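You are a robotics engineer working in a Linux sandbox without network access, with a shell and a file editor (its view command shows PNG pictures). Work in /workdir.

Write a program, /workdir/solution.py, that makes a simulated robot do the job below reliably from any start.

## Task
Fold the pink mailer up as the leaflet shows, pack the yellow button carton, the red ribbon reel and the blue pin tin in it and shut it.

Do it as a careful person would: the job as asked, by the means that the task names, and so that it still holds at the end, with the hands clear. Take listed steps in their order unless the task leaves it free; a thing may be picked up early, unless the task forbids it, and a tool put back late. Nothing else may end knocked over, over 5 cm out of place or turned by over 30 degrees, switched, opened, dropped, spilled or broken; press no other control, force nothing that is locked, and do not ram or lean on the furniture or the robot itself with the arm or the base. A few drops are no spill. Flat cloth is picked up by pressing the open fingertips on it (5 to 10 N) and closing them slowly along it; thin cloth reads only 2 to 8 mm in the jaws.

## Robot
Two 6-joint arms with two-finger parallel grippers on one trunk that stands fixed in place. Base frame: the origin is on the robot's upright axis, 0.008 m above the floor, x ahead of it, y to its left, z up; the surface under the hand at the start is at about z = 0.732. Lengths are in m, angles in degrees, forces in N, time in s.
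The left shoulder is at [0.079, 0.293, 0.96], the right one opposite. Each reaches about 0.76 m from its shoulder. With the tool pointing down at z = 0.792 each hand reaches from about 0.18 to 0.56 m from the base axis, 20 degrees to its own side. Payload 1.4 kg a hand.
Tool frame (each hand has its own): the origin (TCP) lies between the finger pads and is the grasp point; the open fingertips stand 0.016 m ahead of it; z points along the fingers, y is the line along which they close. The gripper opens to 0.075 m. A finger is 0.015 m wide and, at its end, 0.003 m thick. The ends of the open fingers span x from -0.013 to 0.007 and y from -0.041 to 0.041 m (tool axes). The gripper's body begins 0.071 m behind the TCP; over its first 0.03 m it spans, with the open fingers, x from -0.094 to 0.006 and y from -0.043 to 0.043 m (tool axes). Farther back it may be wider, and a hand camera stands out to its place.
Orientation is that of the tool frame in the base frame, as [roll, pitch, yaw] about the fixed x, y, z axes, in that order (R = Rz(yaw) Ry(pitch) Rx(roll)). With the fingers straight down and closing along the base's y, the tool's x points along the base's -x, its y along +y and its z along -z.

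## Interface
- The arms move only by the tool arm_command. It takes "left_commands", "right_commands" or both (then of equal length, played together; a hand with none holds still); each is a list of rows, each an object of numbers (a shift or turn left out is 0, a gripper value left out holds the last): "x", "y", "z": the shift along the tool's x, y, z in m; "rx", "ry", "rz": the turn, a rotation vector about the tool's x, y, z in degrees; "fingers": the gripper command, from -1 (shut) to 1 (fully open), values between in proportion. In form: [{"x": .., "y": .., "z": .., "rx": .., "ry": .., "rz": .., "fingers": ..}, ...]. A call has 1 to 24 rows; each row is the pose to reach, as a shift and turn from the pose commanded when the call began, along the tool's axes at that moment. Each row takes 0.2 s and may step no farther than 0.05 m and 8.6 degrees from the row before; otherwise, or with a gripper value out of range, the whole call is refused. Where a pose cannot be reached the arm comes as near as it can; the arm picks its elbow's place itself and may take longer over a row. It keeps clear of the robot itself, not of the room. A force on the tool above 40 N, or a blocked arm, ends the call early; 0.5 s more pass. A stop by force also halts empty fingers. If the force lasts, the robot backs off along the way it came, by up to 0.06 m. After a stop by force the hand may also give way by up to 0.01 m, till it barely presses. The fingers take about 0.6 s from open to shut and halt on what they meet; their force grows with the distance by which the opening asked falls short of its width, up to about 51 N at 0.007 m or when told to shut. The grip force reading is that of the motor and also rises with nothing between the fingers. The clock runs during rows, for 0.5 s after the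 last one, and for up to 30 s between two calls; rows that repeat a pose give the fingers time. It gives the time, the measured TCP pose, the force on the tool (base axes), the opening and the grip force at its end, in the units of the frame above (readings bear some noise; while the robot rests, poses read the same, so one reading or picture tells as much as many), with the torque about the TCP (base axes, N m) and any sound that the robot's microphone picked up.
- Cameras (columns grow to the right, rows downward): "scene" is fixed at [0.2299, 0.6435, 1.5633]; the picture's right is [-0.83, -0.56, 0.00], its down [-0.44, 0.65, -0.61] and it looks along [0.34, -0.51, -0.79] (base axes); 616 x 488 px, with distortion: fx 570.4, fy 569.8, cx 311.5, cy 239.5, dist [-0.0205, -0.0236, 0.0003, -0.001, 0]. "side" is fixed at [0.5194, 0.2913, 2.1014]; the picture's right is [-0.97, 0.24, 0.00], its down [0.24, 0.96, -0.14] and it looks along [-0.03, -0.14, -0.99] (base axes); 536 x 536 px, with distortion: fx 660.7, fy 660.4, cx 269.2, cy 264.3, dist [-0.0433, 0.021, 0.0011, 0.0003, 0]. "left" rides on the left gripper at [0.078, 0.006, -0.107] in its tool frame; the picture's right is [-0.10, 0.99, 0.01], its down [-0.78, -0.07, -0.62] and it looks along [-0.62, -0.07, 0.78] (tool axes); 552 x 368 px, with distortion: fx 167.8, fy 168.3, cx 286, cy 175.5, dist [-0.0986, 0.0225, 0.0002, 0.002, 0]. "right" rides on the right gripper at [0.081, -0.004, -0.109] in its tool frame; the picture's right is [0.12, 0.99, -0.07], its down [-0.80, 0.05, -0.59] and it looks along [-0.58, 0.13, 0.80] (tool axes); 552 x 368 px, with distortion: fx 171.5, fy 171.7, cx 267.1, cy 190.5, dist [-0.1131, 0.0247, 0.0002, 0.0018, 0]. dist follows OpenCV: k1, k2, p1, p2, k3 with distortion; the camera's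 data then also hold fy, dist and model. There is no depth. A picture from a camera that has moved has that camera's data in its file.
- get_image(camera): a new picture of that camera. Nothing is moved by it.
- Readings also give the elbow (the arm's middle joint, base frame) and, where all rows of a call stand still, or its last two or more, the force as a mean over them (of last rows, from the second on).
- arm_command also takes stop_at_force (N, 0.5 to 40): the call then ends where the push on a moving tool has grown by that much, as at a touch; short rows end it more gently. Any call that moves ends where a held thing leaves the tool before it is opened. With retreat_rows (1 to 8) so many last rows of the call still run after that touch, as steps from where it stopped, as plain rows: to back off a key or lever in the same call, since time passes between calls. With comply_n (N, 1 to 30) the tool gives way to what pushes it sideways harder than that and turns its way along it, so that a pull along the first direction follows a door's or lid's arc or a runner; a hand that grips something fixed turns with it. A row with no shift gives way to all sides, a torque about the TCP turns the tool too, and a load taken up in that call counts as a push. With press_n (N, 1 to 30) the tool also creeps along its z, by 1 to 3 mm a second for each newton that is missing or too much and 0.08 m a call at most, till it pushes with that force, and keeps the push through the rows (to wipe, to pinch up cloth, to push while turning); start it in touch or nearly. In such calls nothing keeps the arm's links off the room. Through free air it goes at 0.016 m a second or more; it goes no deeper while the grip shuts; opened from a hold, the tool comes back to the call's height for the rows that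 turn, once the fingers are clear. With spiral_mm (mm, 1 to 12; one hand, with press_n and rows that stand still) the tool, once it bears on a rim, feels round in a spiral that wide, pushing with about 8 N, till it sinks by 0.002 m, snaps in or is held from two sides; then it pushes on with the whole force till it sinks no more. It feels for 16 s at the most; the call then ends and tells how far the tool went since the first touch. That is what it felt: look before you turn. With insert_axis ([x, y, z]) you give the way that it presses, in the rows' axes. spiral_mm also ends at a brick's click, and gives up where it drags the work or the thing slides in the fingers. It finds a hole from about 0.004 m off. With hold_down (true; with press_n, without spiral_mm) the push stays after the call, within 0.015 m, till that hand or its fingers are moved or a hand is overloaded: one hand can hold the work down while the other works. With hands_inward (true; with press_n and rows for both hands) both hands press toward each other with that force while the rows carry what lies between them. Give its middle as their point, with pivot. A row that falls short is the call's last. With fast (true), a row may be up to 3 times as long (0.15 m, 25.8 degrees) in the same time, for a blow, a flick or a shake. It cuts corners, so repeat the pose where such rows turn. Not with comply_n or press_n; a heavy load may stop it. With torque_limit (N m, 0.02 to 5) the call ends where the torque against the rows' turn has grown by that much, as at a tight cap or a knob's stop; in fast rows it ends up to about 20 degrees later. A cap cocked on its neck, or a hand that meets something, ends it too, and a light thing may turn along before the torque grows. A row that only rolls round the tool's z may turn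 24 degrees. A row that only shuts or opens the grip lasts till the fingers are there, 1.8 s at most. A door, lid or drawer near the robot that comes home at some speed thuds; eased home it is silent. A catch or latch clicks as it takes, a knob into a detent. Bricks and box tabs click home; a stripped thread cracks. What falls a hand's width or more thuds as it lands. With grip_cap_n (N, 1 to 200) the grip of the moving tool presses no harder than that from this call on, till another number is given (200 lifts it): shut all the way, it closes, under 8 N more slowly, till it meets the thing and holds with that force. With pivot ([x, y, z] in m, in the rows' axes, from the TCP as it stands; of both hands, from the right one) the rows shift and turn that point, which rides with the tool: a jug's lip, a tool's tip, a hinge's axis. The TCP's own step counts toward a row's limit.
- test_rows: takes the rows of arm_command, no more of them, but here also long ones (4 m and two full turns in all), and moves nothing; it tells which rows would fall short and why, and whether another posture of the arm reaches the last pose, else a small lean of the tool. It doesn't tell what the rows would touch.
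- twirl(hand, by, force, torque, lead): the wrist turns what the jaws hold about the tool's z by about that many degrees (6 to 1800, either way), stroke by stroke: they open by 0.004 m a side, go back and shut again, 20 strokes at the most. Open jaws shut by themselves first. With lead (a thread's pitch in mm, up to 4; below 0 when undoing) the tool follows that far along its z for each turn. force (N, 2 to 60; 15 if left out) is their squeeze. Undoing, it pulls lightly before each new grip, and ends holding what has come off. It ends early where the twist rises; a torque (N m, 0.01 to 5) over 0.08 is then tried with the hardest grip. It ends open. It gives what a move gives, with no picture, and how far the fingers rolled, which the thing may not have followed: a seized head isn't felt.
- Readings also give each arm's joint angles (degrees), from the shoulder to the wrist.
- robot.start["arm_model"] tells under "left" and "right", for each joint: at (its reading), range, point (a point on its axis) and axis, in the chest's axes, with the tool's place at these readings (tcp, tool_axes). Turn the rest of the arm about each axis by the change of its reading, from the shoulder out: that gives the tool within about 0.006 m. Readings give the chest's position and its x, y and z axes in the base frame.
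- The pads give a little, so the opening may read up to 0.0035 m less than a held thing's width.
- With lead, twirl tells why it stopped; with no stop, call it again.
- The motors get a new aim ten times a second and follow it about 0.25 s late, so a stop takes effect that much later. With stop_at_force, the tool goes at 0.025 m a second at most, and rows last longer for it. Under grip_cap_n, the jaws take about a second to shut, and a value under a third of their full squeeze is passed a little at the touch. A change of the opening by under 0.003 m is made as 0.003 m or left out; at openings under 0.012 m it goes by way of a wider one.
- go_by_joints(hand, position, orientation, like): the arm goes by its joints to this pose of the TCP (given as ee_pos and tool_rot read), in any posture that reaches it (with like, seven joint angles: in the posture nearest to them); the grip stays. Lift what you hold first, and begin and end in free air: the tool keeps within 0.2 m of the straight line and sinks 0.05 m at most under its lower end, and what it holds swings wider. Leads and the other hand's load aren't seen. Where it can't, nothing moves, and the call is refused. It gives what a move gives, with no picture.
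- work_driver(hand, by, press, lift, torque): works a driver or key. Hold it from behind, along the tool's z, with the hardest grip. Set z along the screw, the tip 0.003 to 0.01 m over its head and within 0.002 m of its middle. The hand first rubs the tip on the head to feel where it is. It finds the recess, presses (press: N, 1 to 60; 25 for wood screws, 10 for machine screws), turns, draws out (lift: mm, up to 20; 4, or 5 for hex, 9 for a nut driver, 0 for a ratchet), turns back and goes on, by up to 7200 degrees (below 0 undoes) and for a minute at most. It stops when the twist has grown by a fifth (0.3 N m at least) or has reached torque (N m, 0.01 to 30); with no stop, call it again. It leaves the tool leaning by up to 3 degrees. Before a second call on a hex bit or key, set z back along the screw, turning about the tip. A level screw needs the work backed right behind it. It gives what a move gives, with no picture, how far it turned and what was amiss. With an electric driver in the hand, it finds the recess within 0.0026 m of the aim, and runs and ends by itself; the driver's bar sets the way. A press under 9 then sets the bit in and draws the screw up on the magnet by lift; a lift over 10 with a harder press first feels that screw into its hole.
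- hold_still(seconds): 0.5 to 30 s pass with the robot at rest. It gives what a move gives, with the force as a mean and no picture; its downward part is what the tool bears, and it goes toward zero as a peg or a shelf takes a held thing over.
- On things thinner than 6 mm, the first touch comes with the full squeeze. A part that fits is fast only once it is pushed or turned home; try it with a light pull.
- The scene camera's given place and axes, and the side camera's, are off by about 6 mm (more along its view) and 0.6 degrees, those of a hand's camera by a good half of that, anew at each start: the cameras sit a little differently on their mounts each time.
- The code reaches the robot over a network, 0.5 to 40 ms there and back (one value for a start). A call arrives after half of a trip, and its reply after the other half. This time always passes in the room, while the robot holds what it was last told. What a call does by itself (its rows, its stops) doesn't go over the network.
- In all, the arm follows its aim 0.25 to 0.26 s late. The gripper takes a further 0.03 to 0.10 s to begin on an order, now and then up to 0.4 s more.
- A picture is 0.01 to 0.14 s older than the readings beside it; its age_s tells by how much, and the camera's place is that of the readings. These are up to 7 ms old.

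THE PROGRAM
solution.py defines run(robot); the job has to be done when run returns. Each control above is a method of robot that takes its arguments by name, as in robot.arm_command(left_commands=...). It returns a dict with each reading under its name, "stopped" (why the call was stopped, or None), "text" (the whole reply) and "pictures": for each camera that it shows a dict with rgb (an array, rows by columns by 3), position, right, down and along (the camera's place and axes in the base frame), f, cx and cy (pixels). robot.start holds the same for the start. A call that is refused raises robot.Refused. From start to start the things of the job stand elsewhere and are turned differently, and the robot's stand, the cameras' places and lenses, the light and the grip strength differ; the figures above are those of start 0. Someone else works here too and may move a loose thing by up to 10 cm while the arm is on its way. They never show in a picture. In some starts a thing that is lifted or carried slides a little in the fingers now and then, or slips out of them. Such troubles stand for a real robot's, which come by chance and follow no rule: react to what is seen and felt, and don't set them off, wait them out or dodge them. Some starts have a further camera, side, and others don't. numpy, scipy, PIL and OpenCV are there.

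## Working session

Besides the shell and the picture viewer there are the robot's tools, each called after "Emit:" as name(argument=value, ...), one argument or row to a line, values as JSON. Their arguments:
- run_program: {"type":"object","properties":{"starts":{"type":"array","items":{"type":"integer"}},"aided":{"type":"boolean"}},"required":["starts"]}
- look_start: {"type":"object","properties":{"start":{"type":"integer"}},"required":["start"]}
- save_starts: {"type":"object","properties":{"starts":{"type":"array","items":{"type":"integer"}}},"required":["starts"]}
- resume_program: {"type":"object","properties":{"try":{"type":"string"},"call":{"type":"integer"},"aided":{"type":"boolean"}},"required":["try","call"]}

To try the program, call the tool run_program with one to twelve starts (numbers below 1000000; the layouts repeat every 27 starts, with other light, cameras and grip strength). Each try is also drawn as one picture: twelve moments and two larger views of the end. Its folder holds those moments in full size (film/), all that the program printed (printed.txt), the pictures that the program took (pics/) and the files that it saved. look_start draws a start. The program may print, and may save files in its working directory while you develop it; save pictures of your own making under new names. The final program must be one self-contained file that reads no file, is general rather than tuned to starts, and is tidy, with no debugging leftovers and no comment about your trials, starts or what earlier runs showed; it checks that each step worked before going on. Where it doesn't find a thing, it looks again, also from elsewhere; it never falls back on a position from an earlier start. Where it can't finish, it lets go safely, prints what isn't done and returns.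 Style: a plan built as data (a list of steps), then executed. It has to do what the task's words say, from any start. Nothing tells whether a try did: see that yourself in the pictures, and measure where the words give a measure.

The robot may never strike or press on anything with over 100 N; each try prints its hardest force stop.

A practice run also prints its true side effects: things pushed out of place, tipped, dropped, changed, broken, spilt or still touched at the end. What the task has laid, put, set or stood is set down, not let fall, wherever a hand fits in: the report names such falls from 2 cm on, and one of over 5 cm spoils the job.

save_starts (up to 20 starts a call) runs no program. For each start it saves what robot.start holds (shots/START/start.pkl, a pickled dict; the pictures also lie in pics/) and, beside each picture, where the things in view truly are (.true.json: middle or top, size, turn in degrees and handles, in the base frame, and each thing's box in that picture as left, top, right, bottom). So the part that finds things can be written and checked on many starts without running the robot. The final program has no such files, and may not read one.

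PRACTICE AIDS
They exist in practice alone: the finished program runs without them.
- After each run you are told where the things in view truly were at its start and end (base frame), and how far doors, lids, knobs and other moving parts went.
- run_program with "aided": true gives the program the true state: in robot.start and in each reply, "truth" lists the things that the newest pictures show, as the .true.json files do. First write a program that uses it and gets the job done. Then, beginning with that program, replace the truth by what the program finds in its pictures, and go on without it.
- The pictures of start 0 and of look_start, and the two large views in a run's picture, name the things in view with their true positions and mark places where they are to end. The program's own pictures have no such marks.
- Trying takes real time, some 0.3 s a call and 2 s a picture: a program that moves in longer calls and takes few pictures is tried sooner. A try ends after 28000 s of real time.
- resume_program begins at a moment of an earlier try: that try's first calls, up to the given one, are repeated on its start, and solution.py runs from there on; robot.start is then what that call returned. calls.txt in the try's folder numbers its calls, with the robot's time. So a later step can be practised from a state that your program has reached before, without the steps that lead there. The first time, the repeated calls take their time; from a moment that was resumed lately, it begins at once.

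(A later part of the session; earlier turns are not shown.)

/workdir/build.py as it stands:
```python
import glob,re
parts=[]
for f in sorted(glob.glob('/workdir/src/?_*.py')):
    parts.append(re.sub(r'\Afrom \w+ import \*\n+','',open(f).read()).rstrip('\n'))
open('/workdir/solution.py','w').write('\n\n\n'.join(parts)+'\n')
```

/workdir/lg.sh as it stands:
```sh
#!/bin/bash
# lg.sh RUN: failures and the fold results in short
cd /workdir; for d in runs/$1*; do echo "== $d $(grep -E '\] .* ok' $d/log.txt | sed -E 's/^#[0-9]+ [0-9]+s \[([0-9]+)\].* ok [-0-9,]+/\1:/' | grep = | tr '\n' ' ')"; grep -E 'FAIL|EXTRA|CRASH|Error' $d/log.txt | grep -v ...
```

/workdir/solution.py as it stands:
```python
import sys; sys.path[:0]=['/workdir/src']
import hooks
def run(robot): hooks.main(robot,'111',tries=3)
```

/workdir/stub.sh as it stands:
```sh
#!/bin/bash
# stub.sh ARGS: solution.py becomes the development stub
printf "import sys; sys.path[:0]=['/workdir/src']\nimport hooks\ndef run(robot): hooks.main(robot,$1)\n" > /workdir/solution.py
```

```bash
cd /workdir && ./lg.sh 112; grep 'fold_wing:2[89]' runs/112_start2/moves.txt | awk '{printf "%s %s %s %s %s|", $4,$5,$9,$10,$11}'; echo;  grep -h 'lower_lid:7[46]' runs/112*/moves.txt | awk '{printf "%s %s %s %s|", $4,$8,$9,$10}'
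```

```text
== runs/112_start2 24: Rwing=91 25: Lwing=93 26: lid=-3 tuck=61 27: lid=92 tuck=88 
00:41
61,121,99 e1,-1,0   |42,121,98 e-4,-1,-1 back=91 lid=12 Rwing=13|36,120,98 e0,1,-1 Rwing=19  |26,114,99 e-0,-1,0 Rwing=35  |20,106,102 e0,-1,3 Rwing=49  |20,99,106 e2,0,3 Rwing=60  |17,89,106 e-1,0,-2 Rwing=81  |21,79,109 e-1,1,-2 lid=6 Rwing=100 |23,69,109 e-3,-0,-3 Rwing=116  |28,66,113 e2,-3,1 lid=3 Rwing=121 |38,63,119 e5,2,5 Rwing=131  |34,59,115 e1,-2,2 back=89  |40,58,113 e-1,3,-1 lid=0 Rwing=138 |49,53,112 e1,3,-2 Rwing=155  |60,122,103 e-0,-0,4   |42,120,98 e-3,-2,-0 back=91 Lwing=12 lid=11|34,119,98 e-2,-0,0 Lwing=20  |28,115,100 e1,1,2 Lwing=29  |20,106,101 e-0,-1,2 Lwing=48  |21,99,104 e4,1,1 Lwing=57  |18,89,107 e-1,1,-0 Lwing=80  |19,77,111 e-3,-2,-0 Lwing=104 lid=5 |25,69,111 e-1,0,-1 Lwing=117  |36,62,114 e3,2,0 back=89 Lwing=131 lid=0|39,56,113 e-1,1,-1 Lwing=138  |50,50,116 e2,-0,2 Lwing=158 lid=-3 |
68,4,214 c-1,0,0,1  |64,4,201 c-1,0,0,1  |58,6,186 c-1,0,0,1 lid=4 tuck=68|58,5,187 c-1,0,0,1  |60,4,188 c-1,0,0,1  |47,4,190 c-1,0,0,1  |44,5,189 c-1,0,0,1  |38,6,180 c-1,0,0,1 tuck=81 |39,6,172 c-1,0,0,1 tuck=91 |43,5,166 c-1,0,0,1 tuck=100 |
```

```bash
cd /workdir && python3 build.py && python3 -c "import solution; print(len(solution.PLAN))" && wc solution.py && awk 'length>115' solution.py | wc -l
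```

```text
28
 1780 10665 83709 solution.py
7
```

Emit:
run_program(
  starts=[35,48,52,33],
)

```text
start 35: the program ran to its end; ended at 980 s after 1301 calls; force stops 0; side effects: none; picture: runs/113_start35/film.png
truly, at the start (base frame, m): pink mailer middle [0.358, 0.214, 0.735], turned -111.0 degrees; yellow button carton middle [0.476, -0.058, 0.749], turned 56.0 degrees; pink mailer inside top [0.362, 0.213, 0.736], turned -111.0 degrees; red ribbon reel middle [0.314, -0.066, 0.75], turned 148.0 degrees; blue pin tin middle [0.384, -0.084, 0.749], turned 109.0 degrees; notions board middle [0.389, -0.067, 0.737], turned -87.0 degrees; pink mailer right inner wall middle [0.288, 0.033, 0.735], turned to 0.0 degrees (shut 90.0, open 0.0); pink mailer right wall top middle [0.3, 0.065, 0.735], turned to 0.0 degrees (shut 90.0, open 0.0); pink mailer right back ear middle [0.399, 0.073, 0.735], turned to 0.0 degrees (shut 90.0, open 0.0); pink mailer right outer wall middle [0.313, 0.098, 0.735], turned to -0.0 degrees (shut 90.0, open 0.0); pink mailer front wall middle [0.274, 0.247, 0.735], turned to 0.0 degrees (shut 90.0, open 0.0); pink mailer right lid wing middle [0.488, 0.05, 0.735], turned to 0.0 degrees (shut 90.0, open 0.0); pink mailer right front ear middle [0.233, 0.138, 0.735], turned to -0.0 degrees (shut 90.0, open 0.0); pink mailer left front ear middle [0.317, 0.355, 0.735], turned to -0.0 degrees (shut 90.0, open 0.0); pink mailer back wall middle [0.443, 0.181, 0.735], turned to -0.0 degrees (shut 90.0, open 0.0); pink mailer left outer wall middle [0.403, 0.33, 0.735], turned to -0.0 degrees (shut 90.0, open 0.0)
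truly, at the end (base frame, m): pink mailer right wall top middle [0.364, 0.053, 0.798], turned to 92.7 degrees (shut 90.0, open 0.0); notions board middle [0.389, -0.067, 0.737], turned -87.0 degrees; pink mailer left wall top middle [0.366, 0.233, 0.798], turned to 92.1 degrees (shut 90.0, open 0.0); pink mailer right outer wall middle [0.364, 0.049, 0.766], turned to 89.6 degrees (shut 90.0, open 0.0); pink mailer right lid wing middle [0.366, 0.061, 0.772], turned to 89.1 degrees (shut 90.0, open 0.0); pink mailer right inner wall middle [0.365, 0.056, 0.766], turned to 86.7 degrees (shut 90.0, open 0.0); pink mailer left outer wall middle [0.366, 0.236, 0.766], turned to 89.6 degrees (shut 90.0, open 0.0); pink mailer left lid wing middle [0.367, 0.224, 0.772], turned to 91.3 degrees (shut 90.0, open 0.0); pink mailer left inner wall middle [0.366, 0.229, 0.766], turned to 87.2 degrees (shut 90.0, open 0.0); pink mailer lid middle [0.366, 0.143, 0.795], turned to 91.5 degrees (shut 90.0, open 0.0); pink mailer back wall middle [0.424, 0.142, 0.766], turned to 90.8 degrees (shut 90.0, open 0.0); pink mailer tuck flap middle [0.309, 0.143, 0.765], turned to 88.1 degrees (shut 90.0, open 0.0); pink mailer front wall middle [0.306, 0.143, 0.766], turned to 89.4 degrees (shut 90.0, open 0.0); open mailing box middle [0.629, 0.508, 0.795], turned 18.0 degrees; small yellow t-shirt middle [0.373, 0.718, 0.768], its own corners (two of the hem, then the upper outer ends) [[0.342, 0.707, 0.746], [0.367, 0.7, 0.739], [0.431, 0.632, 0.738], [0.347, 0.818, 0.739]], the middle of its top edge [0.417, 0.735, 0.739], 21% lying open; washing tub middle [0.373, 0.72, 0.778], turned -90.0 degrees
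truly, parts that move: pink mailer right inner wall turns from 90 (shut) to 0 (open) degrees: 0 at the start, 0 to 110 on the way, 86.7 at the end; pink mailer right wall top turns from 90 (shut) to 0 (open) degrees: 0 at the start, 0 to 94 on the way, 92.7 at the end; pink mailer right back ear turns from 90 (shut) to 0 (open) degrees: 0 at the start, -11.9 to 144.7 on the way, 89.5 at the end; pink mailer right outer wall turns from 90 (shut) to 0 (open) degrees: -0 at the start, -0 to 90.4 on the way, 89.6 at the end; pink mailer front wall turns from 90 (shut) to 0 (open) degrees: 0 at the start, 0 to 140.2 on the way, 89.4 at the end; pink mailer right lid wing turns from 90 (shut) to 0 (open) degrees: 0 at the start, 0 to 152.8 on the way, 89.1 at the end; pink mailer right front ear turns from 90 (shut) to 0 (open) degrees: -0 at the start, -11.2 to 148.1 on the way, 89.5 at the end; pink mailer left front ear turns from 90 (shut) to 0 (open) degrees: -0 at the start, -11.2 to 147.5 on the way, 89.5 at the end
slide the blank within reach: the blank did not slide all the way
The mailer is folded, packed and shut.

start 48: the program ran to its end; ended at 961 s after 1284 calls; force stops 0; side effects: none; picture: runs/113_start48/film.png
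truly, at the start (base frame, m): pink mailer middle [0.468, 0.069, 0.74], turned -80.0 degrees; yellow button carton middle [0.567, -0.22, 0.755], turned 10.0 degrees; pink mailer inside top [0.472, 0.069, 0.741], turned -80.0 degrees; red ribbon reel middle [0.472, -0.22, 0.755], turned -15.0 degrees; blue pin tin middle [0.418, -0.189, 0.756], turned -68.0 degrees; pink mailer front wall middle [0.379, 0.053, 0.74], turned to 0.0 degrees (shut 90.0, open 0.0); pink mailer left front ear middle [0.36, 0.168, 0.74], turned to -0.0 degrees (shut 90.0, open 0.0); pink mailer right front ear middle [0.4, -0.061, 0.74], turned to -0.0 degrees (shut 90.0, open 0.0); pink mailer left outer wall middle [0.446, 0.192, 0.74], turned to -0.0 degrees (shut 90.0, open 0.0); pink mailer left wall top middle [0.44, 0.226, 0.74], turned to 0.0 degrees (shut 90.0, open 0.0); pink mailer left inner wall middle [0.434, 0.26, 0.74], turned to 0.0 degrees (shut 90.0, open 0.0); pink mailer right outer wall middle [0.49, -0.054, 0.74], turned to -0.0 degrees (shut 90.0, open 0.0); pink mailer right wall top middle [0.496, -0.089, 0.74], turned to 0.0 degrees (shut 90.0, open 0.0); pink mailer back wall middle [0.557, 0.084, 0.74], turned to -0.0 degrees (shut 90.0, open 0.0); pink mailer left back ear middle [0.536, 0.199, 0.74], turned to 0.0 degrees (shut 90.0, open 0.0); pink mailer right inner wall middle [0.502, -0.123, 0.74], turned to 0.0 degrees (shut 90.0, open 0.0)
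truly, at the end (base frame, m): pink mailer right wall top middle [0.373, -0.07, 0.803], turned to 92.9 degrees (shut 90.0, open 0.0); pink mailer left wall top middle [0.394, 0.109, 0.803], turned to 93.4 degrees (shut 90.0, open 0.0); notions board middle [0.489, -0.21, 0.743], turned -91.0 degrees; pink mailer right outer wall middle [0.372, -0.073, 0.772], turned to 89.6 degrees (shut 90.0, open 0.0); pink mailer left outer wall middle [0.394, 0.112, 0.772], turned to 89.6 degrees (shut 90.0, open 0.0); pink mailer right lid wing middle [0.375, -0.062, 0.777], turned to 91.1 degrees (shut 90.0, open 0.0); pink mailer right inner wall middle [0.373, -0.066, 0.772], turned to 86.4 degrees (shut 90.0, open 0.0); pink mailer left lid wing middle [0.393, 0.1, 0.777], turned to 91.9 degrees (shut 90.0, open 0.0); pink mailer left inner wall middle [0.393, 0.105, 0.772], turned to 85.9 degrees (shut 90.0, open 0.0); pink mailer lid middle [0.384, 0.019, 0.801], turned to 91.3 degrees (shut 90.0, open 0.0); pink mailer back wall middle [0.441, 0.013, 0.772], turned to 91.0 degrees (shut 90.0, open 0.0); pink mailer tuck flap middle [0.327, 0.026, 0.77], turned to 88.3 degrees (shut 90.0, open 0.0); pink mailer front wall middle [0.324, 0.026, 0.771], turned to 89.4 degrees (shut 90.0, open 0.0); small yellow t-shirt middle [0.546, 0.58, 0.773], its own corners (two of the hem, then the upper outer ends) [[0.514, 0.569, 0.751], [0.54, 0.563, 0.744], [0.604, 0.494, 0.744], [0.52, 0.681, 0.744]], the middle of its top edge [0.59, 0.597, 0.744], 21% lying open; washing tub middle [0.545, 0.582, 0.782], turned -90.0 degrees; open mailing box middle [0.815, 0.461, 0.8], turned 88.0 degrees
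truly, parts that move: pink mailer front wall turns from 90 (shut) to 0 (open) degrees: 0 at the start, 0 to 139.3 on the way, 89.4 at the end; pink mailer left front ear turns from 90 (shut) to 0 (open) degrees: -0 at the start, -9.2 to 150.9 on the way, 89.5 at the end; pink mailer right front ear turns from 90 (shut) to 0 (open) degrees: -0 at the start, -9.2 to 149.3 on the way, 89.5 at the end; pink mailer left outer wall turns from 90 (shut) to 0 (open) degrees: -0 at the start, -0 to 90.4 on the way, 89.6 at the end; pink mailer left wall top turns from 90 (shut) to 0 (open) degrees: 0 at the start, 0 to 98.2 on the way, 93.4 at the end; pink mailer left inner wall turns from 90 (shut) to 0 (open) degrees: 0 at the start, 0 to 109.4 on the way, 85.9 at the end; pink mailer right outer wall turns from 90 (shut) to 0 (open) degrees: -0 at the start, -0 to 90.5 on the way, 89.6 at the end; pink mailer right wall top turns from 90 (shut) to 0 (open) degrees: 0 at the start, 0 to 97.7 on the way, 92.9 at the end
The mailer is folded, packed and shut.

start 52: the program ran to its end; ended at 949 s after 1264 calls; force stops 0; side effects: none; picture: runs/113_start52/film.png
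truly, at the start (base frame, m): pink mailer middle [0.401, 0.124, 0.748], turned -94.0 degrees; yellow button carton middle [0.638, -0.203, 0.763], turned -52.0 degrees; pink mailer inside top [0.405, 0.123, 0.749], turned -94.0 degrees; red ribbon reel middle [0.468, -0.184, 0.764], turned -101.0 degrees; blue pin tin middle [0.563, -0.222, 0.763], turned -2.0 degrees; pink mailer front wall middle [0.312, 0.131, 0.748], turned to 0.0 degrees (shut 90.0, open 0.0); pink mailer right front ear middle [0.304, 0.015, 0.748], turned to -0.0 degrees (shut 90.0, open 0.0); pink mailer left front ear middle [0.322, 0.246, 0.748], turned to -0.0 degrees (shut 90.0, open 0.0); pink mailer right outer wall middle [0.392, -0.001, 0.748], turned to -0.0 degrees (shut 90.0, open 0.0); pink mailer left outer wall middle [0.411, 0.248, 0.748], turned to -0.0 degrees (shut 90.0, open 0.0); pink mailer right wall top middle [0.389, -0.036, 0.748], turned to 0.0 degrees (shut 90.0, open 0.0); pink mailer back wall middle [0.492, 0.117, 0.748], turned to -0.0 degrees (shut 90.0, open 0.0); pink mailer left wall top middle [0.414, 0.283, 0.748], turned to 0.0 degrees (shut 90.0, open 0.0); pink mailer right inner wall middle [0.387, -0.07, 0.748], turned to 0.0 degrees (shut 90.0, open 0.0); pink mailer right back ear middle [0.481, 0.001, 0.748], turned to 0.0 degrees (shut 90.0, open 0.0); pink mailer left back ear middle [0.499, 0.233, 0.748], turned to 0.0 degrees (shut 90.0, open 0.0)
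truly, at the end (base frame, m): pink mailer middle [0.402, 0.022, 0.748], turned -91.0 degrees; pink mailer right wall top middle [0.4, -0.068, 0.811], turned to 92.7 degrees (shut 90.0, open 0.0); pink mailer left wall top middle [0.404, 0.112, 0.811], turned to 93.5 degrees (shut 90.0, open 0.0); pink mailer right outer wall middle [0.4, -0.072, 0.78], turned to 89.6 degrees (shut 90.0, open 0.0); pink mailer left outer wall middle [0.404, 0.115, 0.78], turned to 89.6 degrees (shut 90.0, open 0.0); pink mailer right inner wall middle [0.4, -0.064, 0.78], turned to 86.6 degrees (shut 90.0, open 0.0); pink mailer right lid wing middle [0.401, -0.059, 0.785], turned to 92.8 degrees (shut 90.0, open 0.0); pink mailer left lid wing middle [0.405, 0.104, 0.785], turned to 90.9 degrees (shut 90.0, open 0.0); pink mailer left inner wall middle [0.404, 0.108, 0.779], turned to 85.8 degrees (shut 90.0, open 0.0); notions board middle [0.561, -0.203, 0.751], turned -90.0 degrees; pink mailer lid middle [0.403, 0.022, 0.809], turned to 91.5 degrees (shut 90.0, open 0.0); pink mailer back wall middle [0.461, 0.021, 0.78], turned to 90.8 degrees (shut 90.0, open 0.0); pink mailer tuck flap middle [0.346, 0.023, 0.778], turned to 88.1 degrees (shut 90.0, open 0.0); pink mailer front wall middle [0.343, 0.023, 0.779], turned to 89.4 degrees (shut 90.0, open 0.0); small yellow t-shirt middle [0.451, 0.584, 0.781], its own corners (two of the hem, then the upper outer ends) [[0.419, 0.571, 0.759], [0.445, 0.566, 0.752], [0.513, 0.5, 0.752], [0.42, 0.683, 0.752]], the middle of its top edge [0.494, 0.603, 0.752], 21% lying open; washing tub middle [0.45, 0.586, 0.79], turned -88.0 degrees
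truly, parts that move: pink mailer front wall turns from 90 (shut) to 0 (open) degrees: 0 at the start, 0 to 139.5 on the way, 89.4 at the end; pink mailer right front ear turns from 90 (shut) to 0 (open) degrees: -0 at the start, -9.6 to 150.2 on the way, 89.5 at the end; pink mailer left front ear turns from 90 (shut) to 0 (open) degrees: -0 at the start, -9.6 to 146.9 on the way, 89.5 at the end; pink mailer right outer wall turns from 90 (shut) to 0 (open) degrees: -0 at the start, -0 to 90.4 on the way, 89.6 at the end; pink mailer left outer wall turns from 90 (shut) to 0 (open) degrees: -0 at the start, -0 to 90.4 on the way, 89.6 at the end; pink mailer right wall top turns from 90 (shut) to 0 (open) degrees: 0 at the start, 0 to 94 on the way, 92.7 at the end; pink mailer back wall turns from 90 (shut) to 0 (open) degrees: -0 at the start, -0 to 141.6 on the way, 90.8 at the end; pink mailer left wall top turns from 90 (shut) to 0 (open) degrees: 0 at the start, 0 to 98.1 on the way, 93.5 at the end
The mailer is folded, packed and shut.

start 33: the program ran to its end; ended at 1066 s after 1404 calls; force stops 0; side effects: none; picture: runs/113_start33/film.png
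truly, at the start (base frame, m): pink mailer middle [0.451, 0.136, 0.732], turned -73.0 degrees; yellow button carton middle [0.698, -0.179, 0.748], turned 75.0 degrees; pink mailer inside top [0.455, 0.137, 0.734], turned -73.0 degrees; red ribbon reel middle [0.535, -0.164, 0.748], turned 7.0 degrees; blue pin tin middle [0.607, -0.198, 0.747], turned -150.0 degrees; pink mailer front wall middle [0.365, 0.108, 0.732], turned to -0.0 degrees (shut 90.0, open 0.0); pink mailer left front ear middle [0.331, 0.22, 0.732], turned to -0.0 degrees (shut 90.0, open 0.0); pink mailer right front ear middle [0.401, -0.002, 0.732], turned to -0.0 degrees (shut 90.0, open 0.0); pink mailer left outer wall middle [0.413, 0.255, 0.732], turned to -0.0 degrees (shut 90.0, open 0.0); pink mailer left wall top middle [0.403, 0.288, 0.732], turned to 0.0 degrees (shut 90.0, open 0.0); pink mailer right outer wall middle [0.488, 0.016, 0.732], turned to -0.0 degrees (shut 90.0, open 0.0); pink mailer left inner wall middle [0.392, 0.321, 0.732], turned to 0.0 degrees (shut 90.0, open 0.0); pink mailer back wall middle [0.537, 0.163, 0.732], turned to -0.0 degrees (shut 90.0, open 0.0); pink mailer right wall top middle [0.499, -0.017, 0.732], turned to 0.0 degrees (shut 90.0, open 0.0); pink mailer left back ear middle [0.501, 0.273, 0.732], turned to 0.0 degrees (shut 90.0, open 0.0); pink mailer right inner wall middle [0.509, -0.05, 0.732], turned to 0.0 degrees (shut 90.0, open 0.0)
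truly, at the end (base frame, m): pink mailer right wall top middle [0.431, -0.033, 0.795], turned to 92.8 degrees (shut 90.0, open 0.0); pink mailer left wall top middle [0.434, 0.148, 0.795], turned to 92.7 degrees (shut 90.0, open 0.0); pink mailer right outer wall middle [0.43, -0.036, 0.764], turned to 89.6 degrees (shut 90.0, open 0.0); pink mailer left outer wall middle [0.434, 0.151, 0.764], turned to 89.6 degrees (shut 90.0, open 0.0); pink mailer right lid wing middle [0.432, -0.024, 0.77], turned to 91.2 degrees (shut 90.0, open 0.0); pink mailer right inner wall middle [0.431, -0.029, 0.764], turned to 86.6 degrees (shut 90.0, open 0.0); pink mailer left lid wing middle [0.435, 0.139, 0.77], turned to 90.9 degrees (shut 90.0, open 0.0); pink mailer left inner wall middle [0.434, 0.144, 0.764], turned to 86.6 degrees (shut 90.0, open 0.0); pink mailer lid middle [0.433, 0.057, 0.793], turned to 91.5 degrees (shut 90.0, open 0.0); notions board middle [0.609, -0.176, 0.735], turned -85.0 degrees; pink mailer back wall middle [0.491, 0.056, 0.764], turned to 90.8 degrees (shut 90.0, open 0.0); pink mailer tuck flap middle [0.376, 0.059, 0.763], turned to 88.1 degrees (shut 90.0, open 0.0); pink mailer front wall middle [0.373, 0.059, 0.764], turned to 89.4 degrees (shut 90.0, open 0.0); small yellow t-shirt middle [0.504, 0.625, 0.765], its own corners (two of the hem, then the upper outer ends) [[0.473, 0.611, 0.743], [0.499, 0.606, 0.736], [0.568, 0.543, 0.736], [0.469, 0.722, 0.736]], the middle of its top edge [0.546, 0.645, 0.736], 21% lying open; washing tub middle [0.503, 0.626, 0.772], turned -86.0 degrees; open mailing box middle [0.798, 0.521, 0.793], turned 146.0 degrees
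truly, parts that move: pink mailer front wall turns from 90 (shut) to 0 (open) degrees: -0 at the start, -0 to 142.4 on the way, 89.4 at the end; pink mailer left front ear turns from 90 (shut) to 0 (open) degrees: -0 at the start, -16.6 to 148.9 on the way, 89.5 at the end; pink mailer right front ear turns from 90 (shut) to 0 (open) degrees: -0 at the start, -16.6 to 151.4 on the way, 89.5 at the end; pink mailer left outer wall turns from 90 (shut) to 0 (open) degrees: -0 at the start, -0 to 90.4 on the way, 89.6 at the end; pink mailer left wall top turns from 90 (shut) to 0 (open) degrees: 0 at the start, 0 to 97.9 on the way, 92.7 at the end; pink mailer right outer wall turns from 90 (shut) to 0 (open) degrees: -0 at the start, -0 to 90.5 on the way, 89.6 at the end; pink mailer left inner wall turns from 90 (shut) to 0 (open) degrees: 0 at the start, 0 to 109 on the way, 86.6 at the end; pink mailer back wall turns from 90 (shut) to 0 (open) degrees: -0 at the start, -0 to 145.4 on the way, 90.8 at the end
pack the yellow button carton: the yellow button carton had to be moved first
pack the blue pin tin: the blue pin tin is not between the fingers
pack the blue pin tin: the blue pin tin has slipped out of the fingers
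The mailer is folded, packed and shut.
```

View /workdir/runs/113_start33/film.png

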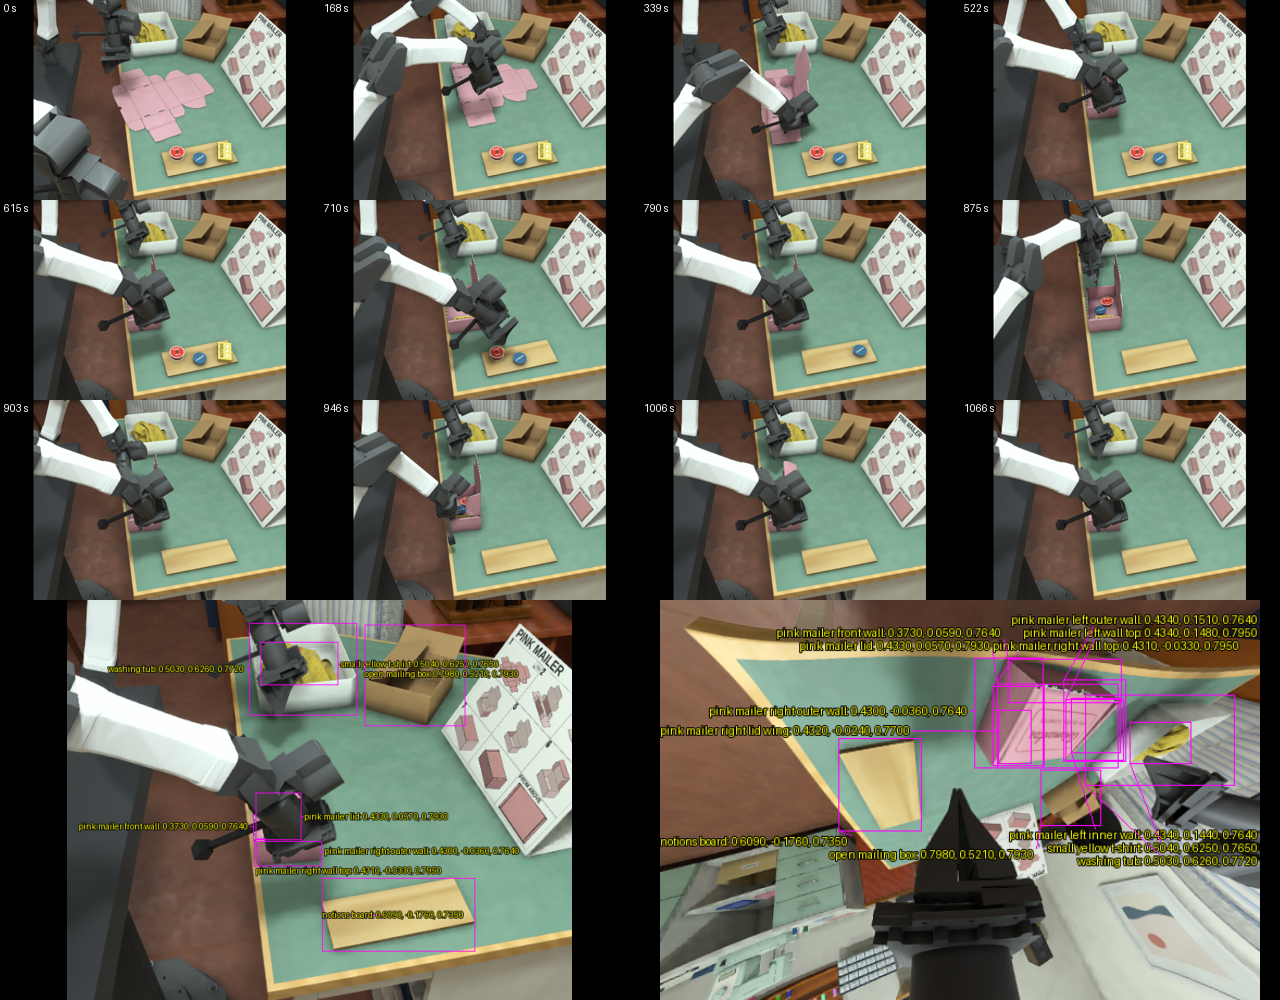

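```bash
cd /workdir && cp solution.py tmp/solution113.py && ./stub.sh "tries=4"
```

```text
(no output)
```

Emit:
run_program(
  starts=[31,37,43,44,49,27,30,34,39,47,51,50],
  aided=true,
)

```text
start 31: the program ran to its end; ended at 1017 s after 1298 calls; force stops 0; side effects: none; picture: runs/114_start31/film.png
truly, at the start (base frame, m): pink mailer middle [0.41, 0.11, 0.742], turned -96.0 degrees; yellow button carton middle [0.528, -0.243, 0.758], turned 69.0 degrees; pink mailer inside top [0.414, 0.11, 0.744], turned -96.0 degrees; red ribbon reel middle [0.454, -0.218, 0.759], turned 146.0 degrees; blue pin tin middle [0.363, -0.253, 0.759], turned -154.0 degrees; pink mailer right front ear middle [0.309, 0.004, 0.742], turned to -0.0 degrees (shut 90.0, open 0.0); pink mailer front wall middle [0.32, 0.12, 0.742], turned to -0.0 degrees (shut 90.0, open 0.0); pink mailer right outer wall middle [0.397, -0.014, 0.742], turned to -0.0 degrees (shut 90.0, open 0.0); pink mailer right wall top middle [0.393, -0.049, 0.742], turned to 0.0 degrees (shut 90.0, open 0.0); pink mailer right inner wall middle [0.39, -0.083, 0.742], turned to 0.0 degrees (shut 90.0, open 0.0); pink mailer left front ear middle [0.333, 0.235, 0.742], turned to -0.0 degrees (shut 90.0, open 0.0); pink mailer right back ear middle [0.487, -0.015, 0.742], turned to 0.0 degrees (shut 90.0, open 0.0); notions board middle [0.472, -0.235, 0.745], turned -87.0 degrees; pink mailer back wall middle [0.5, 0.101, 0.742], turned to -0.0 degrees (shut 90.0, open 0.0); pink mailer left outer wall middle [0.423, 0.235, 0.742], turned to -0.0 degrees (shut 90.0, open 0.0); pink mailer left wall top middle [0.426, 0.269, 0.742], turned to 0.0 degrees (shut 90.0, open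 0.0)
truly, at the end (base frame, m): pink mailer right wall top middle [0.369, -0.085, 0.805], turned to 93.6 degrees (shut 90.0, open 0.0); pink mailer left wall top middle [0.381, 0.095, 0.805], turned to 92.8 degrees (shut 90.0, open 0.0); pink mailer right outer wall middle [0.369, -0.088, 0.774], turned to 89.6 degrees (shut 90.0, open 0.0); pink mailer left outer wall middle [0.381, 0.099, 0.774], turned to 89.6 degrees (shut 90.0, open 0.0); pink mailer right lid wing middle [0.37, -0.076, 0.779], turned to 91.9 degrees (shut 90.0, open 0.0); pink mailer right inner wall middle [0.369, -0.081, 0.774], turned to 85.7 degrees (shut 90.0, open 0.0); pink mailer left lid wing middle [0.381, 0.087, 0.779], turned to 91.0 degrees (shut 90.0, open 0.0); pink mailer left inner wall middle [0.38, 0.092, 0.774], turned to 86.5 degrees (shut 90.0, open 0.0); notions board middle [0.472, -0.235, 0.745], turned -87.0 degrees; pink mailer lid middle [0.375, 0.005, 0.803], turned to 91.4 degrees (shut 90.0, open 0.0); pink mailer back wall middle [0.433, 0.002, 0.774], turned to 90.9 degrees (shut 90.0, open 0.0); pink mailer tuck flap middle [0.319, 0.009, 0.772], turned to 88.2 degrees (shut 90.0, open 0.0); pink mailer front wall middle [0.316, 0.009, 0.773], turned to 89.4 degrees (shut 90.0, open 0.0); small yellow t-shirt middle [0.501, 0.582, 0.775], its own corners (two of the hem, then the upper outer ends) [[0.47, 0.571, 0.753], [0.495, 0.564, 0.746], [0.559, 0.495, 0.746], [0.475, 0.682, 0.746]], the middle of its top edge [0.545, 0.599, 0.746], 21% lying open; washing tub middle [0.501, 0.583, 0.782], turned -90.0 degrees
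truly, parts that move: pink mailer right front ear turns from 90 (shut) to 0 (open) degrees: -0 at the start, -10.2 to 150.7 on the way, 89.5 at the end; pink mailer front wall turns from 90 (shut) to 0 (open) degrees: -0 at the start, -0 to 139.8 on the way, 89.4 at the end; pink mailer right outer wall turns from 90 (shut) to 0 (open) degrees: -0 at the start, -0 to 90.5 on the way, 89.6 at the end; pink mailer right wall top turns from 90 (shut) to 0 (open) degrees: 0 at the start, 0 to 98.1 on the way, 93.6 at the end; pink mailer right inner wall turns from 90 (shut) to 0 (open) degrees: 0 at the start, 0 to 108.3 on the way, 85.7 at the end; pink mailer left front ear turns from 90 (shut) to 0 (open) degrees: -0 at the start, -10.2 to 149.5 on the way, 89.5 at the end; pink mailer right back ear turns from 90 (shut) to 0 (open) degrees: 0 at the start, -23.1 to 145.5 on the way, 89.5 at the end; pink mailer back wall turns from 90 (shut) to 0 (open) degrees: -0 at the start, -0 to 145.9 on the way, 90.9 at the end
see that the yellow button carton still lies right: the yellow button carton had to be moved first

start 37: the program ran to its end; ended at 1126 s after 1506 calls; force stops 0; side effects: none; picture: runs/114_start37/film.png
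truly, at the start (base frame, m): pink mailer middle [0.402, 0.138, 0.749], turned -104.0 degrees; yellow button carton middle [0.51, -0.096, 0.764], turned 128.0 degrees; pink mailer inside top [0.406, 0.137, 0.75], turned -104.0 degrees; red ribbon reel middle [0.338, -0.173, 0.764], turned 88.0 degrees; blue pin tin middle [0.409, -0.143, 0.764], turned 123.0 degrees; pink mailer front wall middle [0.314, 0.16, 0.749], turned to 0.0 degrees (shut 90.0, open 0.0); pink mailer right front ear middle [0.288, 0.047, 0.749], turned to -0.0 degrees (shut 90.0, open 0.0); pink mailer right outer wall middle [0.372, 0.017, 0.749], turned to -0.0 degrees (shut 90.0, open 0.0); pink mailer right wall top middle [0.364, -0.017, 0.749], turned to 0.0 degrees (shut 90.0, open 0.0); pink mailer left front ear middle [0.343, 0.272, 0.749], turned to -0.0 degrees (shut 90.0, open 0.0); pink mailer right inner wall middle [0.355, -0.05, 0.749], turned to 0.0 degrees (shut 90.0, open 0.0); pink mailer back wall middle [0.49, 0.116, 0.749], turned to -0.0 degrees (shut 90.0, open 0.0); pink mailer left outer wall middle [0.432, 0.259, 0.749], turned to -0.0 degrees (shut 90.0, open 0.0); pink mailer right back ear middle [0.461, 0.004, 0.749], turned to 0.0 degrees (shut 90.0, open 0.0); pink mailer left wall top middle [0.441, 0.293, 0.749], turned to 0.0 degrees (shut 90.0, open 0.0); pink mailer left back ear middle [0.517, 0.229, 0.749], turned to 0.0 degrees (shut 90.0, open 0.0)
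truly, at the end (base frame, m): pink mailer middle [0.379, 0.119, 0.749], turned -91.0 degrees; yellow button carton middle [0.387, 0.063, 0.758], turned -3.0 degrees; red ribbon reel middle [0.4, 0.168, 0.758], turned 46.0 degrees; blue pin tin middle [0.361, 0.125, 0.758], turned 89.0 degrees; pink mailer right lid wing middle [0.373, 0.038, 0.825], turned to 92.2 degrees (shut 90.0, open 0.0); pink mailer right wall top middle [0.377, 0.029, 0.811], turned to 93.0 degrees (shut 90.0, open 0.0); pink mailer left wall top middle [0.38, 0.209, 0.811], turned to 92.6 degrees (shut 90.0, open 0.0); pink mailer left lid wing middle [0.377, 0.2, 0.825], turned to 92.6 degrees (shut 90.0, open 0.0); pink mailer right outer wall middle [0.377, 0.025, 0.78], turned to 89.6 degrees (shut 90.0, open 0.0); pink mailer left outer wall middle [0.381, 0.212, 0.78], turned to 89.6 degrees (shut 90.0, open 0.0); pink mailer right inner wall middle [0.377, 0.032, 0.78], turned to 86.3 degrees (shut 90.0, open 0.0); pink mailer left inner wall middle [0.38, 0.205, 0.78], turned to 86.7 degrees (shut 90.0, open 0.0); notions board middle [0.421, -0.147, 0.752], turned -62.0 degrees; pink mailer lid middle [0.389, 0.119, 0.844], turned to 54.5 degrees (shut 90.0, open 0.0); pink mailer tuck flap middle [0.316, 0.12, 0.865], turned to 58.6 degrees (shut 90.0, open 0.0); pink mailer front wall middle [0.32, 0.12, 0.78], turned to 90.9 degrees (shut 90.0, open 0.0)
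truly, parts that move: pink mailer front wall turns from 90 (shut) to 0 (open) degrees: 0 at the start, 0 to 138.5 on the way, 90.9 at the end; pink mailer right front ear turns from 90 (shut) to 0 (open) degrees: -0 at the start, -7.6 to 147 on the way, 89.5 at the end; pink mailer right outer wall turns from 90 (shut) to 0 (open) degrees: -0 at the start, -0.3 to 90.5 on the way, 89.6 at the end; pink mailer right wall top turns from 90 (shut) to 0 (open) degrees: 0 at the start, 0 to 98.3 on the way, 93 at the end; pink mailer left front ear turns from 90 (shut) to 0 (open) degrees: -0 at the start, -7.6 to 150.2 on the way, 89.5 at the end; pink mailer right inner wall turns from 90 (shut) to 0 (open) degrees: 0 at the start, 0 to 106 on the way, 86.3 at the end; pink mailer back wall turns from 90 (shut) to 0 (open) degrees: -0 at the start, -0 to 147.2 on the way, 91.1 at the end; pink mailer left outer wall turns from 90 (shut) to 0 (open) degrees: -0 at the start, -0 to 90.5 on the way, 89.6 at the end
shut the lid: the lid crease stands at 59 degrees
shut the lid: the lid crease stands at 59 degrees
shut the lid: the lid crease stands at 59 degrees
shut the lid: a hand was held up on its way

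start 43: the program ran to its end; ended at 910 s after 1228 calls; force stops 0; side effects: none; picture: runs/114_start43/film.png
truly, at the start (base frame, m): pink mailer middle [0.389, 0.14, 0.748], turned -84.0 degrees; yellow button carton middle [0.512, -0.166, 0.763], turned -68.0 degrees; pink mailer inside top [0.393, 0.141, 0.749], turned -84.0 degrees; red ribbon reel middle [0.335, -0.176, 0.764], turned 32.0 degrees; blue pin tin middle [0.405, -0.172, 0.763], turned 141.0 degrees; notions board middle [0.419, -0.164, 0.751], turned -90.0 degrees; pink mailer right inner wall middle [0.408, -0.053, 0.748], turned to 0.0 degrees (shut 90.0, open 0.0); pink mailer right front ear middle [0.311, 0.016, 0.748], turned to -0.0 degrees (shut 90.0, open 0.0); pink mailer right wall top middle [0.404, -0.019, 0.748], turned to 0.0 degrees (shut 90.0, open 0.0); pink mailer front wall middle [0.299, 0.132, 0.748], turned to 0.0 degrees (shut 90.0, open 0.0); pink mailer right outer wall middle [0.401, 0.016, 0.748], turned to -0.0 degrees (shut 90.0, open 0.0); pink mailer left front ear middle [0.289, 0.247, 0.748], turned to -0.0 degrees (shut 90.0, open 0.0); pink mailer right back ear middle [0.489, 0.033, 0.748], turned to 0.0 degrees (shut 90.0, open 0.0); pink mailer left outer wall middle [0.377, 0.265, 0.748], turned to -0.0 degrees (shut 90.0, open 0.0); pink mailer back wall middle [0.479, 0.149, 0.748], turned to -0.0 degrees (shut 90.0, open 0.0); pink mailer left wall top middle [0.373, 0.299, 0.748], turned to 0.0 degrees (shut 90.0, open 0.0)
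truly, at the end (base frame, m): pink mailer right wall top middle [0.372, -0.049, 0.811], turned to 92.7 degrees (shut 90.0, open 0.0); pink mailer left wall top middle [0.37, 0.131, 0.811], turned to 93.3 degrees (shut 90.0, open 0.0); notions board middle [0.419, -0.164, 0.751], turned -90.0 degrees; pink mailer right outer wall middle [0.372, -0.053, 0.78], turned to 89.6 degrees (shut 90.0, open 0.0); pink mailer right lid wing middle [0.373, -0.041, 0.785], turned to 90.3 degrees (shut 90.0, open 0.0); pink mailer right inner wall middle [0.372, -0.045, 0.78], turned to 86.6 degrees (shut 90.0, open 0.0); pink mailer left outer wall middle [0.37, 0.135, 0.78], turned to 89.6 degrees (shut 90.0, open 0.0); pink mailer left lid wing middle [0.371, 0.123, 0.785], turned to 91.2 degrees (shut 90.0, open 0.0); pink mailer left inner wall middle [0.37, 0.127, 0.78], turned to 86.0 degrees (shut 90.0, open 0.0); pink mailer lid middle [0.372, 0.041, 0.809], turned to 91.5 degrees (shut 90.0, open 0.0); pink mailer back wall middle [0.43, 0.042, 0.78], turned to 90.8 degrees (shut 90.0, open 0.0); pink mailer tuck flap middle [0.315, 0.04, 0.778], turned to 88.1 degrees (shut 90.0, open 0.0); pink mailer front wall middle [0.312, 0.04, 0.779], turned to 89.4 degrees (shut 90.0, open 0.0); small yellow t-shirt middle [0.407, 0.616, 0.781], its own corners (two of the hem, then the upper outer ends) [[0.376, 0.605, 0.759], [0.401, 0.598, 0.752], [0.465, 0.53, 0.752], [0.382, 0.717, 0.752]], the middle of its top edge [0.452, 0.633, 0.752], 21% lying open; washing tub middle [0.407, 0.618, 0.791], turned -91.0 degrees; open mailing box middle [0.707, 0.527, 0.808], turned 111.0 degrees
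truly, parts that move: pink mailer right inner wall turns from 90 (shut) to 0 (open) degrees: 0 at the start, 0 to 105.3 on the way, 86.6 at the end; pink mailer right front ear turns from 90 (shut) to 0 (open) degrees: -0 at the start, -8.5 to 149.2 on the way, 89.5 at the end; pink mailer right wall top turns from 90 (shut) to 0 (open) degrees: 0 at the start, 0 to 96.9 on the way, 92.7 at the end; pink mailer front wall turns from 90 (shut) to 0 (open) degrees: 0 at the start, 0 to 138.9 on the way, 89.4 at the end; pink mailer right outer wall turns from 90 (shut) to 0 (open) degrees: -0 at the start, -0 to 90.5 on the way, 89.6 at the end; pink mailer left front ear turns from 90 (shut) to 0 (open) degrees: -0 at the start, -8.5 to 148.2 on the way, 89.5 at the end; pink mailer right back ear turns from 90 (shut) to 0 (open) degrees: 0 at the start, -13.8 to 144.9 on the way, 89.5 at the end; pink mailer left outer wall turns from 90 (shut) to 0 (open) degrees: -0 at the start, -0 to 90.5 on the way, 89.6 at the end

start 44: the program ran to its end; ended at 967 s after 1252 calls; force stops 0; side effects: none; picture: runs/114_start44/film.png
truly, at the start (base frame, m): pink mailer middle [0.374, 0.052, 0.751], turned -65.0 degrees; yellow button carton middle [0.405, -0.229, 0.766], turned -97.0 degrees; pink mailer inside top [0.378, 0.053, 0.752], turned -65.0 degrees; red ribbon reel middle [0.56, -0.22, 0.767], turned -167.0 degrees; blue pin tin middle [0.469, -0.194, 0.766], turned 73.0 degrees; pink mailer left outer wall middle [0.32, 0.165, 0.751], turned to -0.0 degrees (shut 90.0, open 0.0); pink mailer front wall middle [0.293, 0.013, 0.751], turned to 0.0 degrees (shut 90.0, open 0.0); pink mailer left front ear middle [0.244, 0.118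, 0.751], turned to -0.0 degrees (shut 90.0, open 0.0); pink mailer left wall top middle [0.305, 0.196, 0.751], turned to 0.0 degrees (shut 90.0, open 0.0); pink mailer right front ear middle [0.344, -0.092, 0.751], turned to -0.0 degrees (shut 90.0, open 0.0); pink mailer back wall middle [0.456, 0.091, 0.751], turned to -0.0 degrees (shut 90.0, open 0.0); pink mailer left back ear middle [0.405, 0.195, 0.751], turned to 0.0 degrees (shut 90.0, open 0.0); notions board middle [0.482, -0.215, 0.754], turned 101.0 degrees; pink mailer left inner wall middle [0.291, 0.227, 0.751], turned to 0.0 degrees (shut 90.0, open 0.0); pink mailer right inner wall middle [0.458, -0.123, 0.751], turned to 0.0 degrees (shut 90.0, open 0.0); pink mailer right wall top middle [0.443, -0.093, 0.751], turned to 0.0 degrees (shut 90.0, open 0.0)
truly, at the end (base frame, m): pink mailer middle [0.385, 0.025, 0.751], turned -92.0 degrees; pink mailer right wall top middle [0.382, -0.066, 0.814], turned to 92.8 degrees (shut 90.0, open 0.0); pink mailer left wall top middle [0.387, 0.115, 0.814], turned to 93.5 degrees (shut 90.0, open 0.0); pink mailer right outer wall middle [0.382, -0.069, 0.783], turned to 89.6 degrees (shut 90.0, open 0.0); pink mailer left outer wall middle [0.387, 0.118, 0.783], turned to 89.6 degrees (shut 90.0, open 0.0); pink mailer right lid wing middle [0.383, -0.058, 0.788], turned to 89.0 degrees (shut 90.0, open 0.0); pink mailer right inner wall middle [0.382, -0.062, 0.782], turned to 86.5 degrees (shut 90.0, open 0.0); pink mailer left lid wing middle [0.388, 0.106, 0.788], turned to 92.2 degrees (shut 90.0, open 0.0); pink mailer left inner wall middle [0.387, 0.111, 0.782], turned to 85.8 degrees (shut 90.0, open 0.0); notions board middle [0.482, -0.215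, 0.754], turned 101.0 degrees; pink mailer lid middle [0.385, 0.025, 0.811], turned to 91.5 degrees (shut 90.0, open 0.0); pink mailer back wall middle [0.443, 0.023, 0.782], turned to 90.8 degrees (shut 90.0, open 0.0); pink mailer tuck flap middle [0.328, 0.026, 0.781], turned to 88.1 degrees (shut 90.0, open 0.0); pink mailer front wall middle [0.325, 0.026, 0.782], turned to 89.4 degrees (shut 90.0, open 0.0); small yellow t-shirt middle [0.366, 0.585, 0.784], its own corners (two of the hem, then the upper outer ends) [[0.335, 0.572, 0.762], [0.361, 0.567, 0.755], [0.43, 0.502, 0.754], [0.334, 0.683, 0.755]], the middle of its top edge [0.409, 0.604, 0.755], 21% lying open; washing tub middle [0.366, 0.586, 0.791], turned -87.0 degrees
truly, parts that move: pink mailer left outer wall turns from 90 (shut) to 0 (open) degrees: -0 at the start, -0 to 90.4 on the way, 89.6 at the end; pink mailer front wall turns from 90 (shut) to 0 (open) degrees: 0 at the start, 0 to 140 on the way, 89.4 at the end; pink mailer left front ear turns from 90 (shut) to 0 (open) degrees: -0 at the start, -10.6 to 149.8 on the way, 89.5 at the end; pink mailer left wall top turns from 90 (shut) to 0 (open) degrees: 0 at the start, 0 to 94.9 on the way, 93.5 at the end; pink mailer right front ear turns from 90 (shut) to 0 (open) degrees: -0 at the start, -10.6 to 152.3 on the way, 89.5 at the end; pink mailer back wall turns from 90 (shut) to 0 (open) degrees: -0 at the start, -0 to 144.7 on the way, 90.8 at the end; pink mailer left back ear turns from 90 (shut) to 0 (open) degrees: 0 at the start, -19.8 to 144.2 on the way, 89.5 at the end; pink mailer left inner wall turns from 90 (shut) to 0 (open) degrees: 0 at the start, 0 to 111.4 on the way, 85.8 at the end

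start 49: the program ran to its end; ended at 962 s after 1284 calls; force stops 0; side effects: none; picture: runs/114_start49/film.png
truly, at the start (base frame, m): pink mailer middle [0.341, 0.09, 0.732], turned -111.0 degrees; yellow button carton middle [0.49, -0.22, 0.748], turned 21.0 degrees; pink mailer inside top [0.345, 0.088, 0.733], turned -111.0 degrees; red ribbon reel middle [0.336, -0.217, 0.748], turned 76.0 degrees; blue pin tin middle [0.406, -0.246, 0.748], turned 72.0 degrees; pink mailer front wall middle [0.257, 0.122, 0.732], turned to 0.0 degrees (shut 90.0, open 0.0); pink mailer right outer wall middle [0.297, -0.027, 0.732], turned to -0.0 degrees (shut 90.0, open 0.0); pink mailer back wall middle [0.426, 0.057, 0.732], turned to -0.0 degrees (shut 90.0, open 0.0); pink mailer right front ear middle [0.217, 0.013, 0.732], turned to -0.0 degrees (shut 90.0, open 0.0); pink mailer right back ear middle [0.383, -0.051, 0.732], turned to 0.0 degrees (shut 90.0, open 0.0); pink mailer right wall top middle [0.285, -0.06, 0.732], turned to 0.0 degrees (shut 90.0, open 0.0); notions board middle [0.419, -0.224, 0.735], turned -90.0 degrees; pink mailer left outer wall middle [0.386, 0.206, 0.732], turned to -0.0 degrees (shut 90.0, open 0.0); pink mailer left front ear middle [0.299, 0.23, 0.732], turned to -0.0 degrees (shut 90.0, open 0.0); pink mailer right inner wall middle [0.272, -0.092, 0.732], turned to 0.0 degrees (shut 90.0, open 0.0); pink mailer left back ear middle [0.466, 0.166, 0.732], turned to 0.0 degrees (shut 90.0, open 0.0)
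truly, at the end (base frame, m): pink mailer right wall top middle [0.367, -0.083, 0.795], turned to 93.1 degrees (shut 90.0, open 0.0); pink mailer left wall top middle [0.391, 0.096, 0.795], turned to 92.8 degrees (shut 90.0, open 0.0); pink mailer right outer wall middle [0.367, -0.086, 0.764], turned to 89.6 degrees (shut 90.0, open 0.0); pink mailer right lid wing middle [0.369, -0.075, 0.769], turned to 89.0 degrees (shut 90.0, open 0.0); pink mailer right inner wall middle [0.368, -0.079, 0.764], turned to 86.2 degrees (shut 90.0, open 0.0); notions board middle [0.419, -0.224, 0.735], turned -90.0 degrees; pink mailer left outer wall middle [0.392, 0.099, 0.764], turned to 89.6 degrees (shut 90.0, open 0.0); pink mailer left inner wall middle [0.391, 0.092, 0.764], turned to 86.5 degrees (shut 90.0, open 0.0); pink mailer left lid wing middle [0.391, 0.087, 0.769], turned to 93.0 degrees (shut 90.0, open 0.0); pink mailer lid middle [0.38, 0.007, 0.793], turned to 91.5 degrees (shut 90.0, open 0.0); pink mailer back wall middle [0.437, -0.001, 0.764], turned to 90.8 degrees (shut 90.0, open 0.0); pink mailer tuck flap middle [0.324, 0.014, 0.762], turned to 88.1 degrees (shut 90.0, open 0.0); pink mailer front wall middle [0.321, 0.015, 0.763], turned to 89.4 degrees (shut 90.0, open 0.0); open mailing box middle [0.629, 0.493, 0.792], turned -8.0 degrees; mailer leaflet middle [0.764, 0.039, 0.863], turned -104.0 degrees; small yellow t-shirt middle [0.396, 0.599, 0.765], its own corners (two of the hem, then the upper outer ends) [[0.364, 0.589, 0.743], [0.389, 0.581, 0.736], [0.451, 0.511, 0.736], [0.372, 0.7, 0.736]], the middle of its top edge [0.44, 0.615, 0.736], 21% lying open
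truly, parts that move: pink mailer front wall turns from 90 (shut) to 0 (open) degrees: 0 at the start, 0 to 140.3 on the way, 89.4 at the end; pink mailer right outer wall turns from 90 (shut) to 0 (open) degrees: -0 at the start, -0 to 90.4 on the way, 89.6 at the end; pink mailer back wall turns from 90 (shut) to 0 (open) degrees: -0 at the start, -0 to 145.1 on the way, 90.8 at the end; pink mailer right front ear turns from 90 (shut) to 0 (open) degrees: -0 at the start, -11.3 to 151 on the way, 89.5 at the end; pink mailer right back ear turns from 90 (shut) to 0 (open) degrees: 0 at the start, -21 to 141.4 on the way, 89.5 at the end; pink mailer right wall top turns from 90 (shut) to 0 (open) degrees: 0 at the start, 0 to 94.3 on the way, 93.1 at the end; pink mailer left outer wall turns from 90 (shut) to 0 (open) degrees: -0 at the start, -0 to 90.5 on the way, 89.6 at the end; pink mailer left front ear turns from 90 (shut) to 0 (open) degrees: -0 at the start, -11.3 to 149.9 on the way, 89.5 at the end
slide the blank within reach: the blank did not slide all the way

start 27: the program ran to its end; ended at 1054 s after 1353 calls; force stops 0; side effects: none; picture: runs/114_start27/film.png
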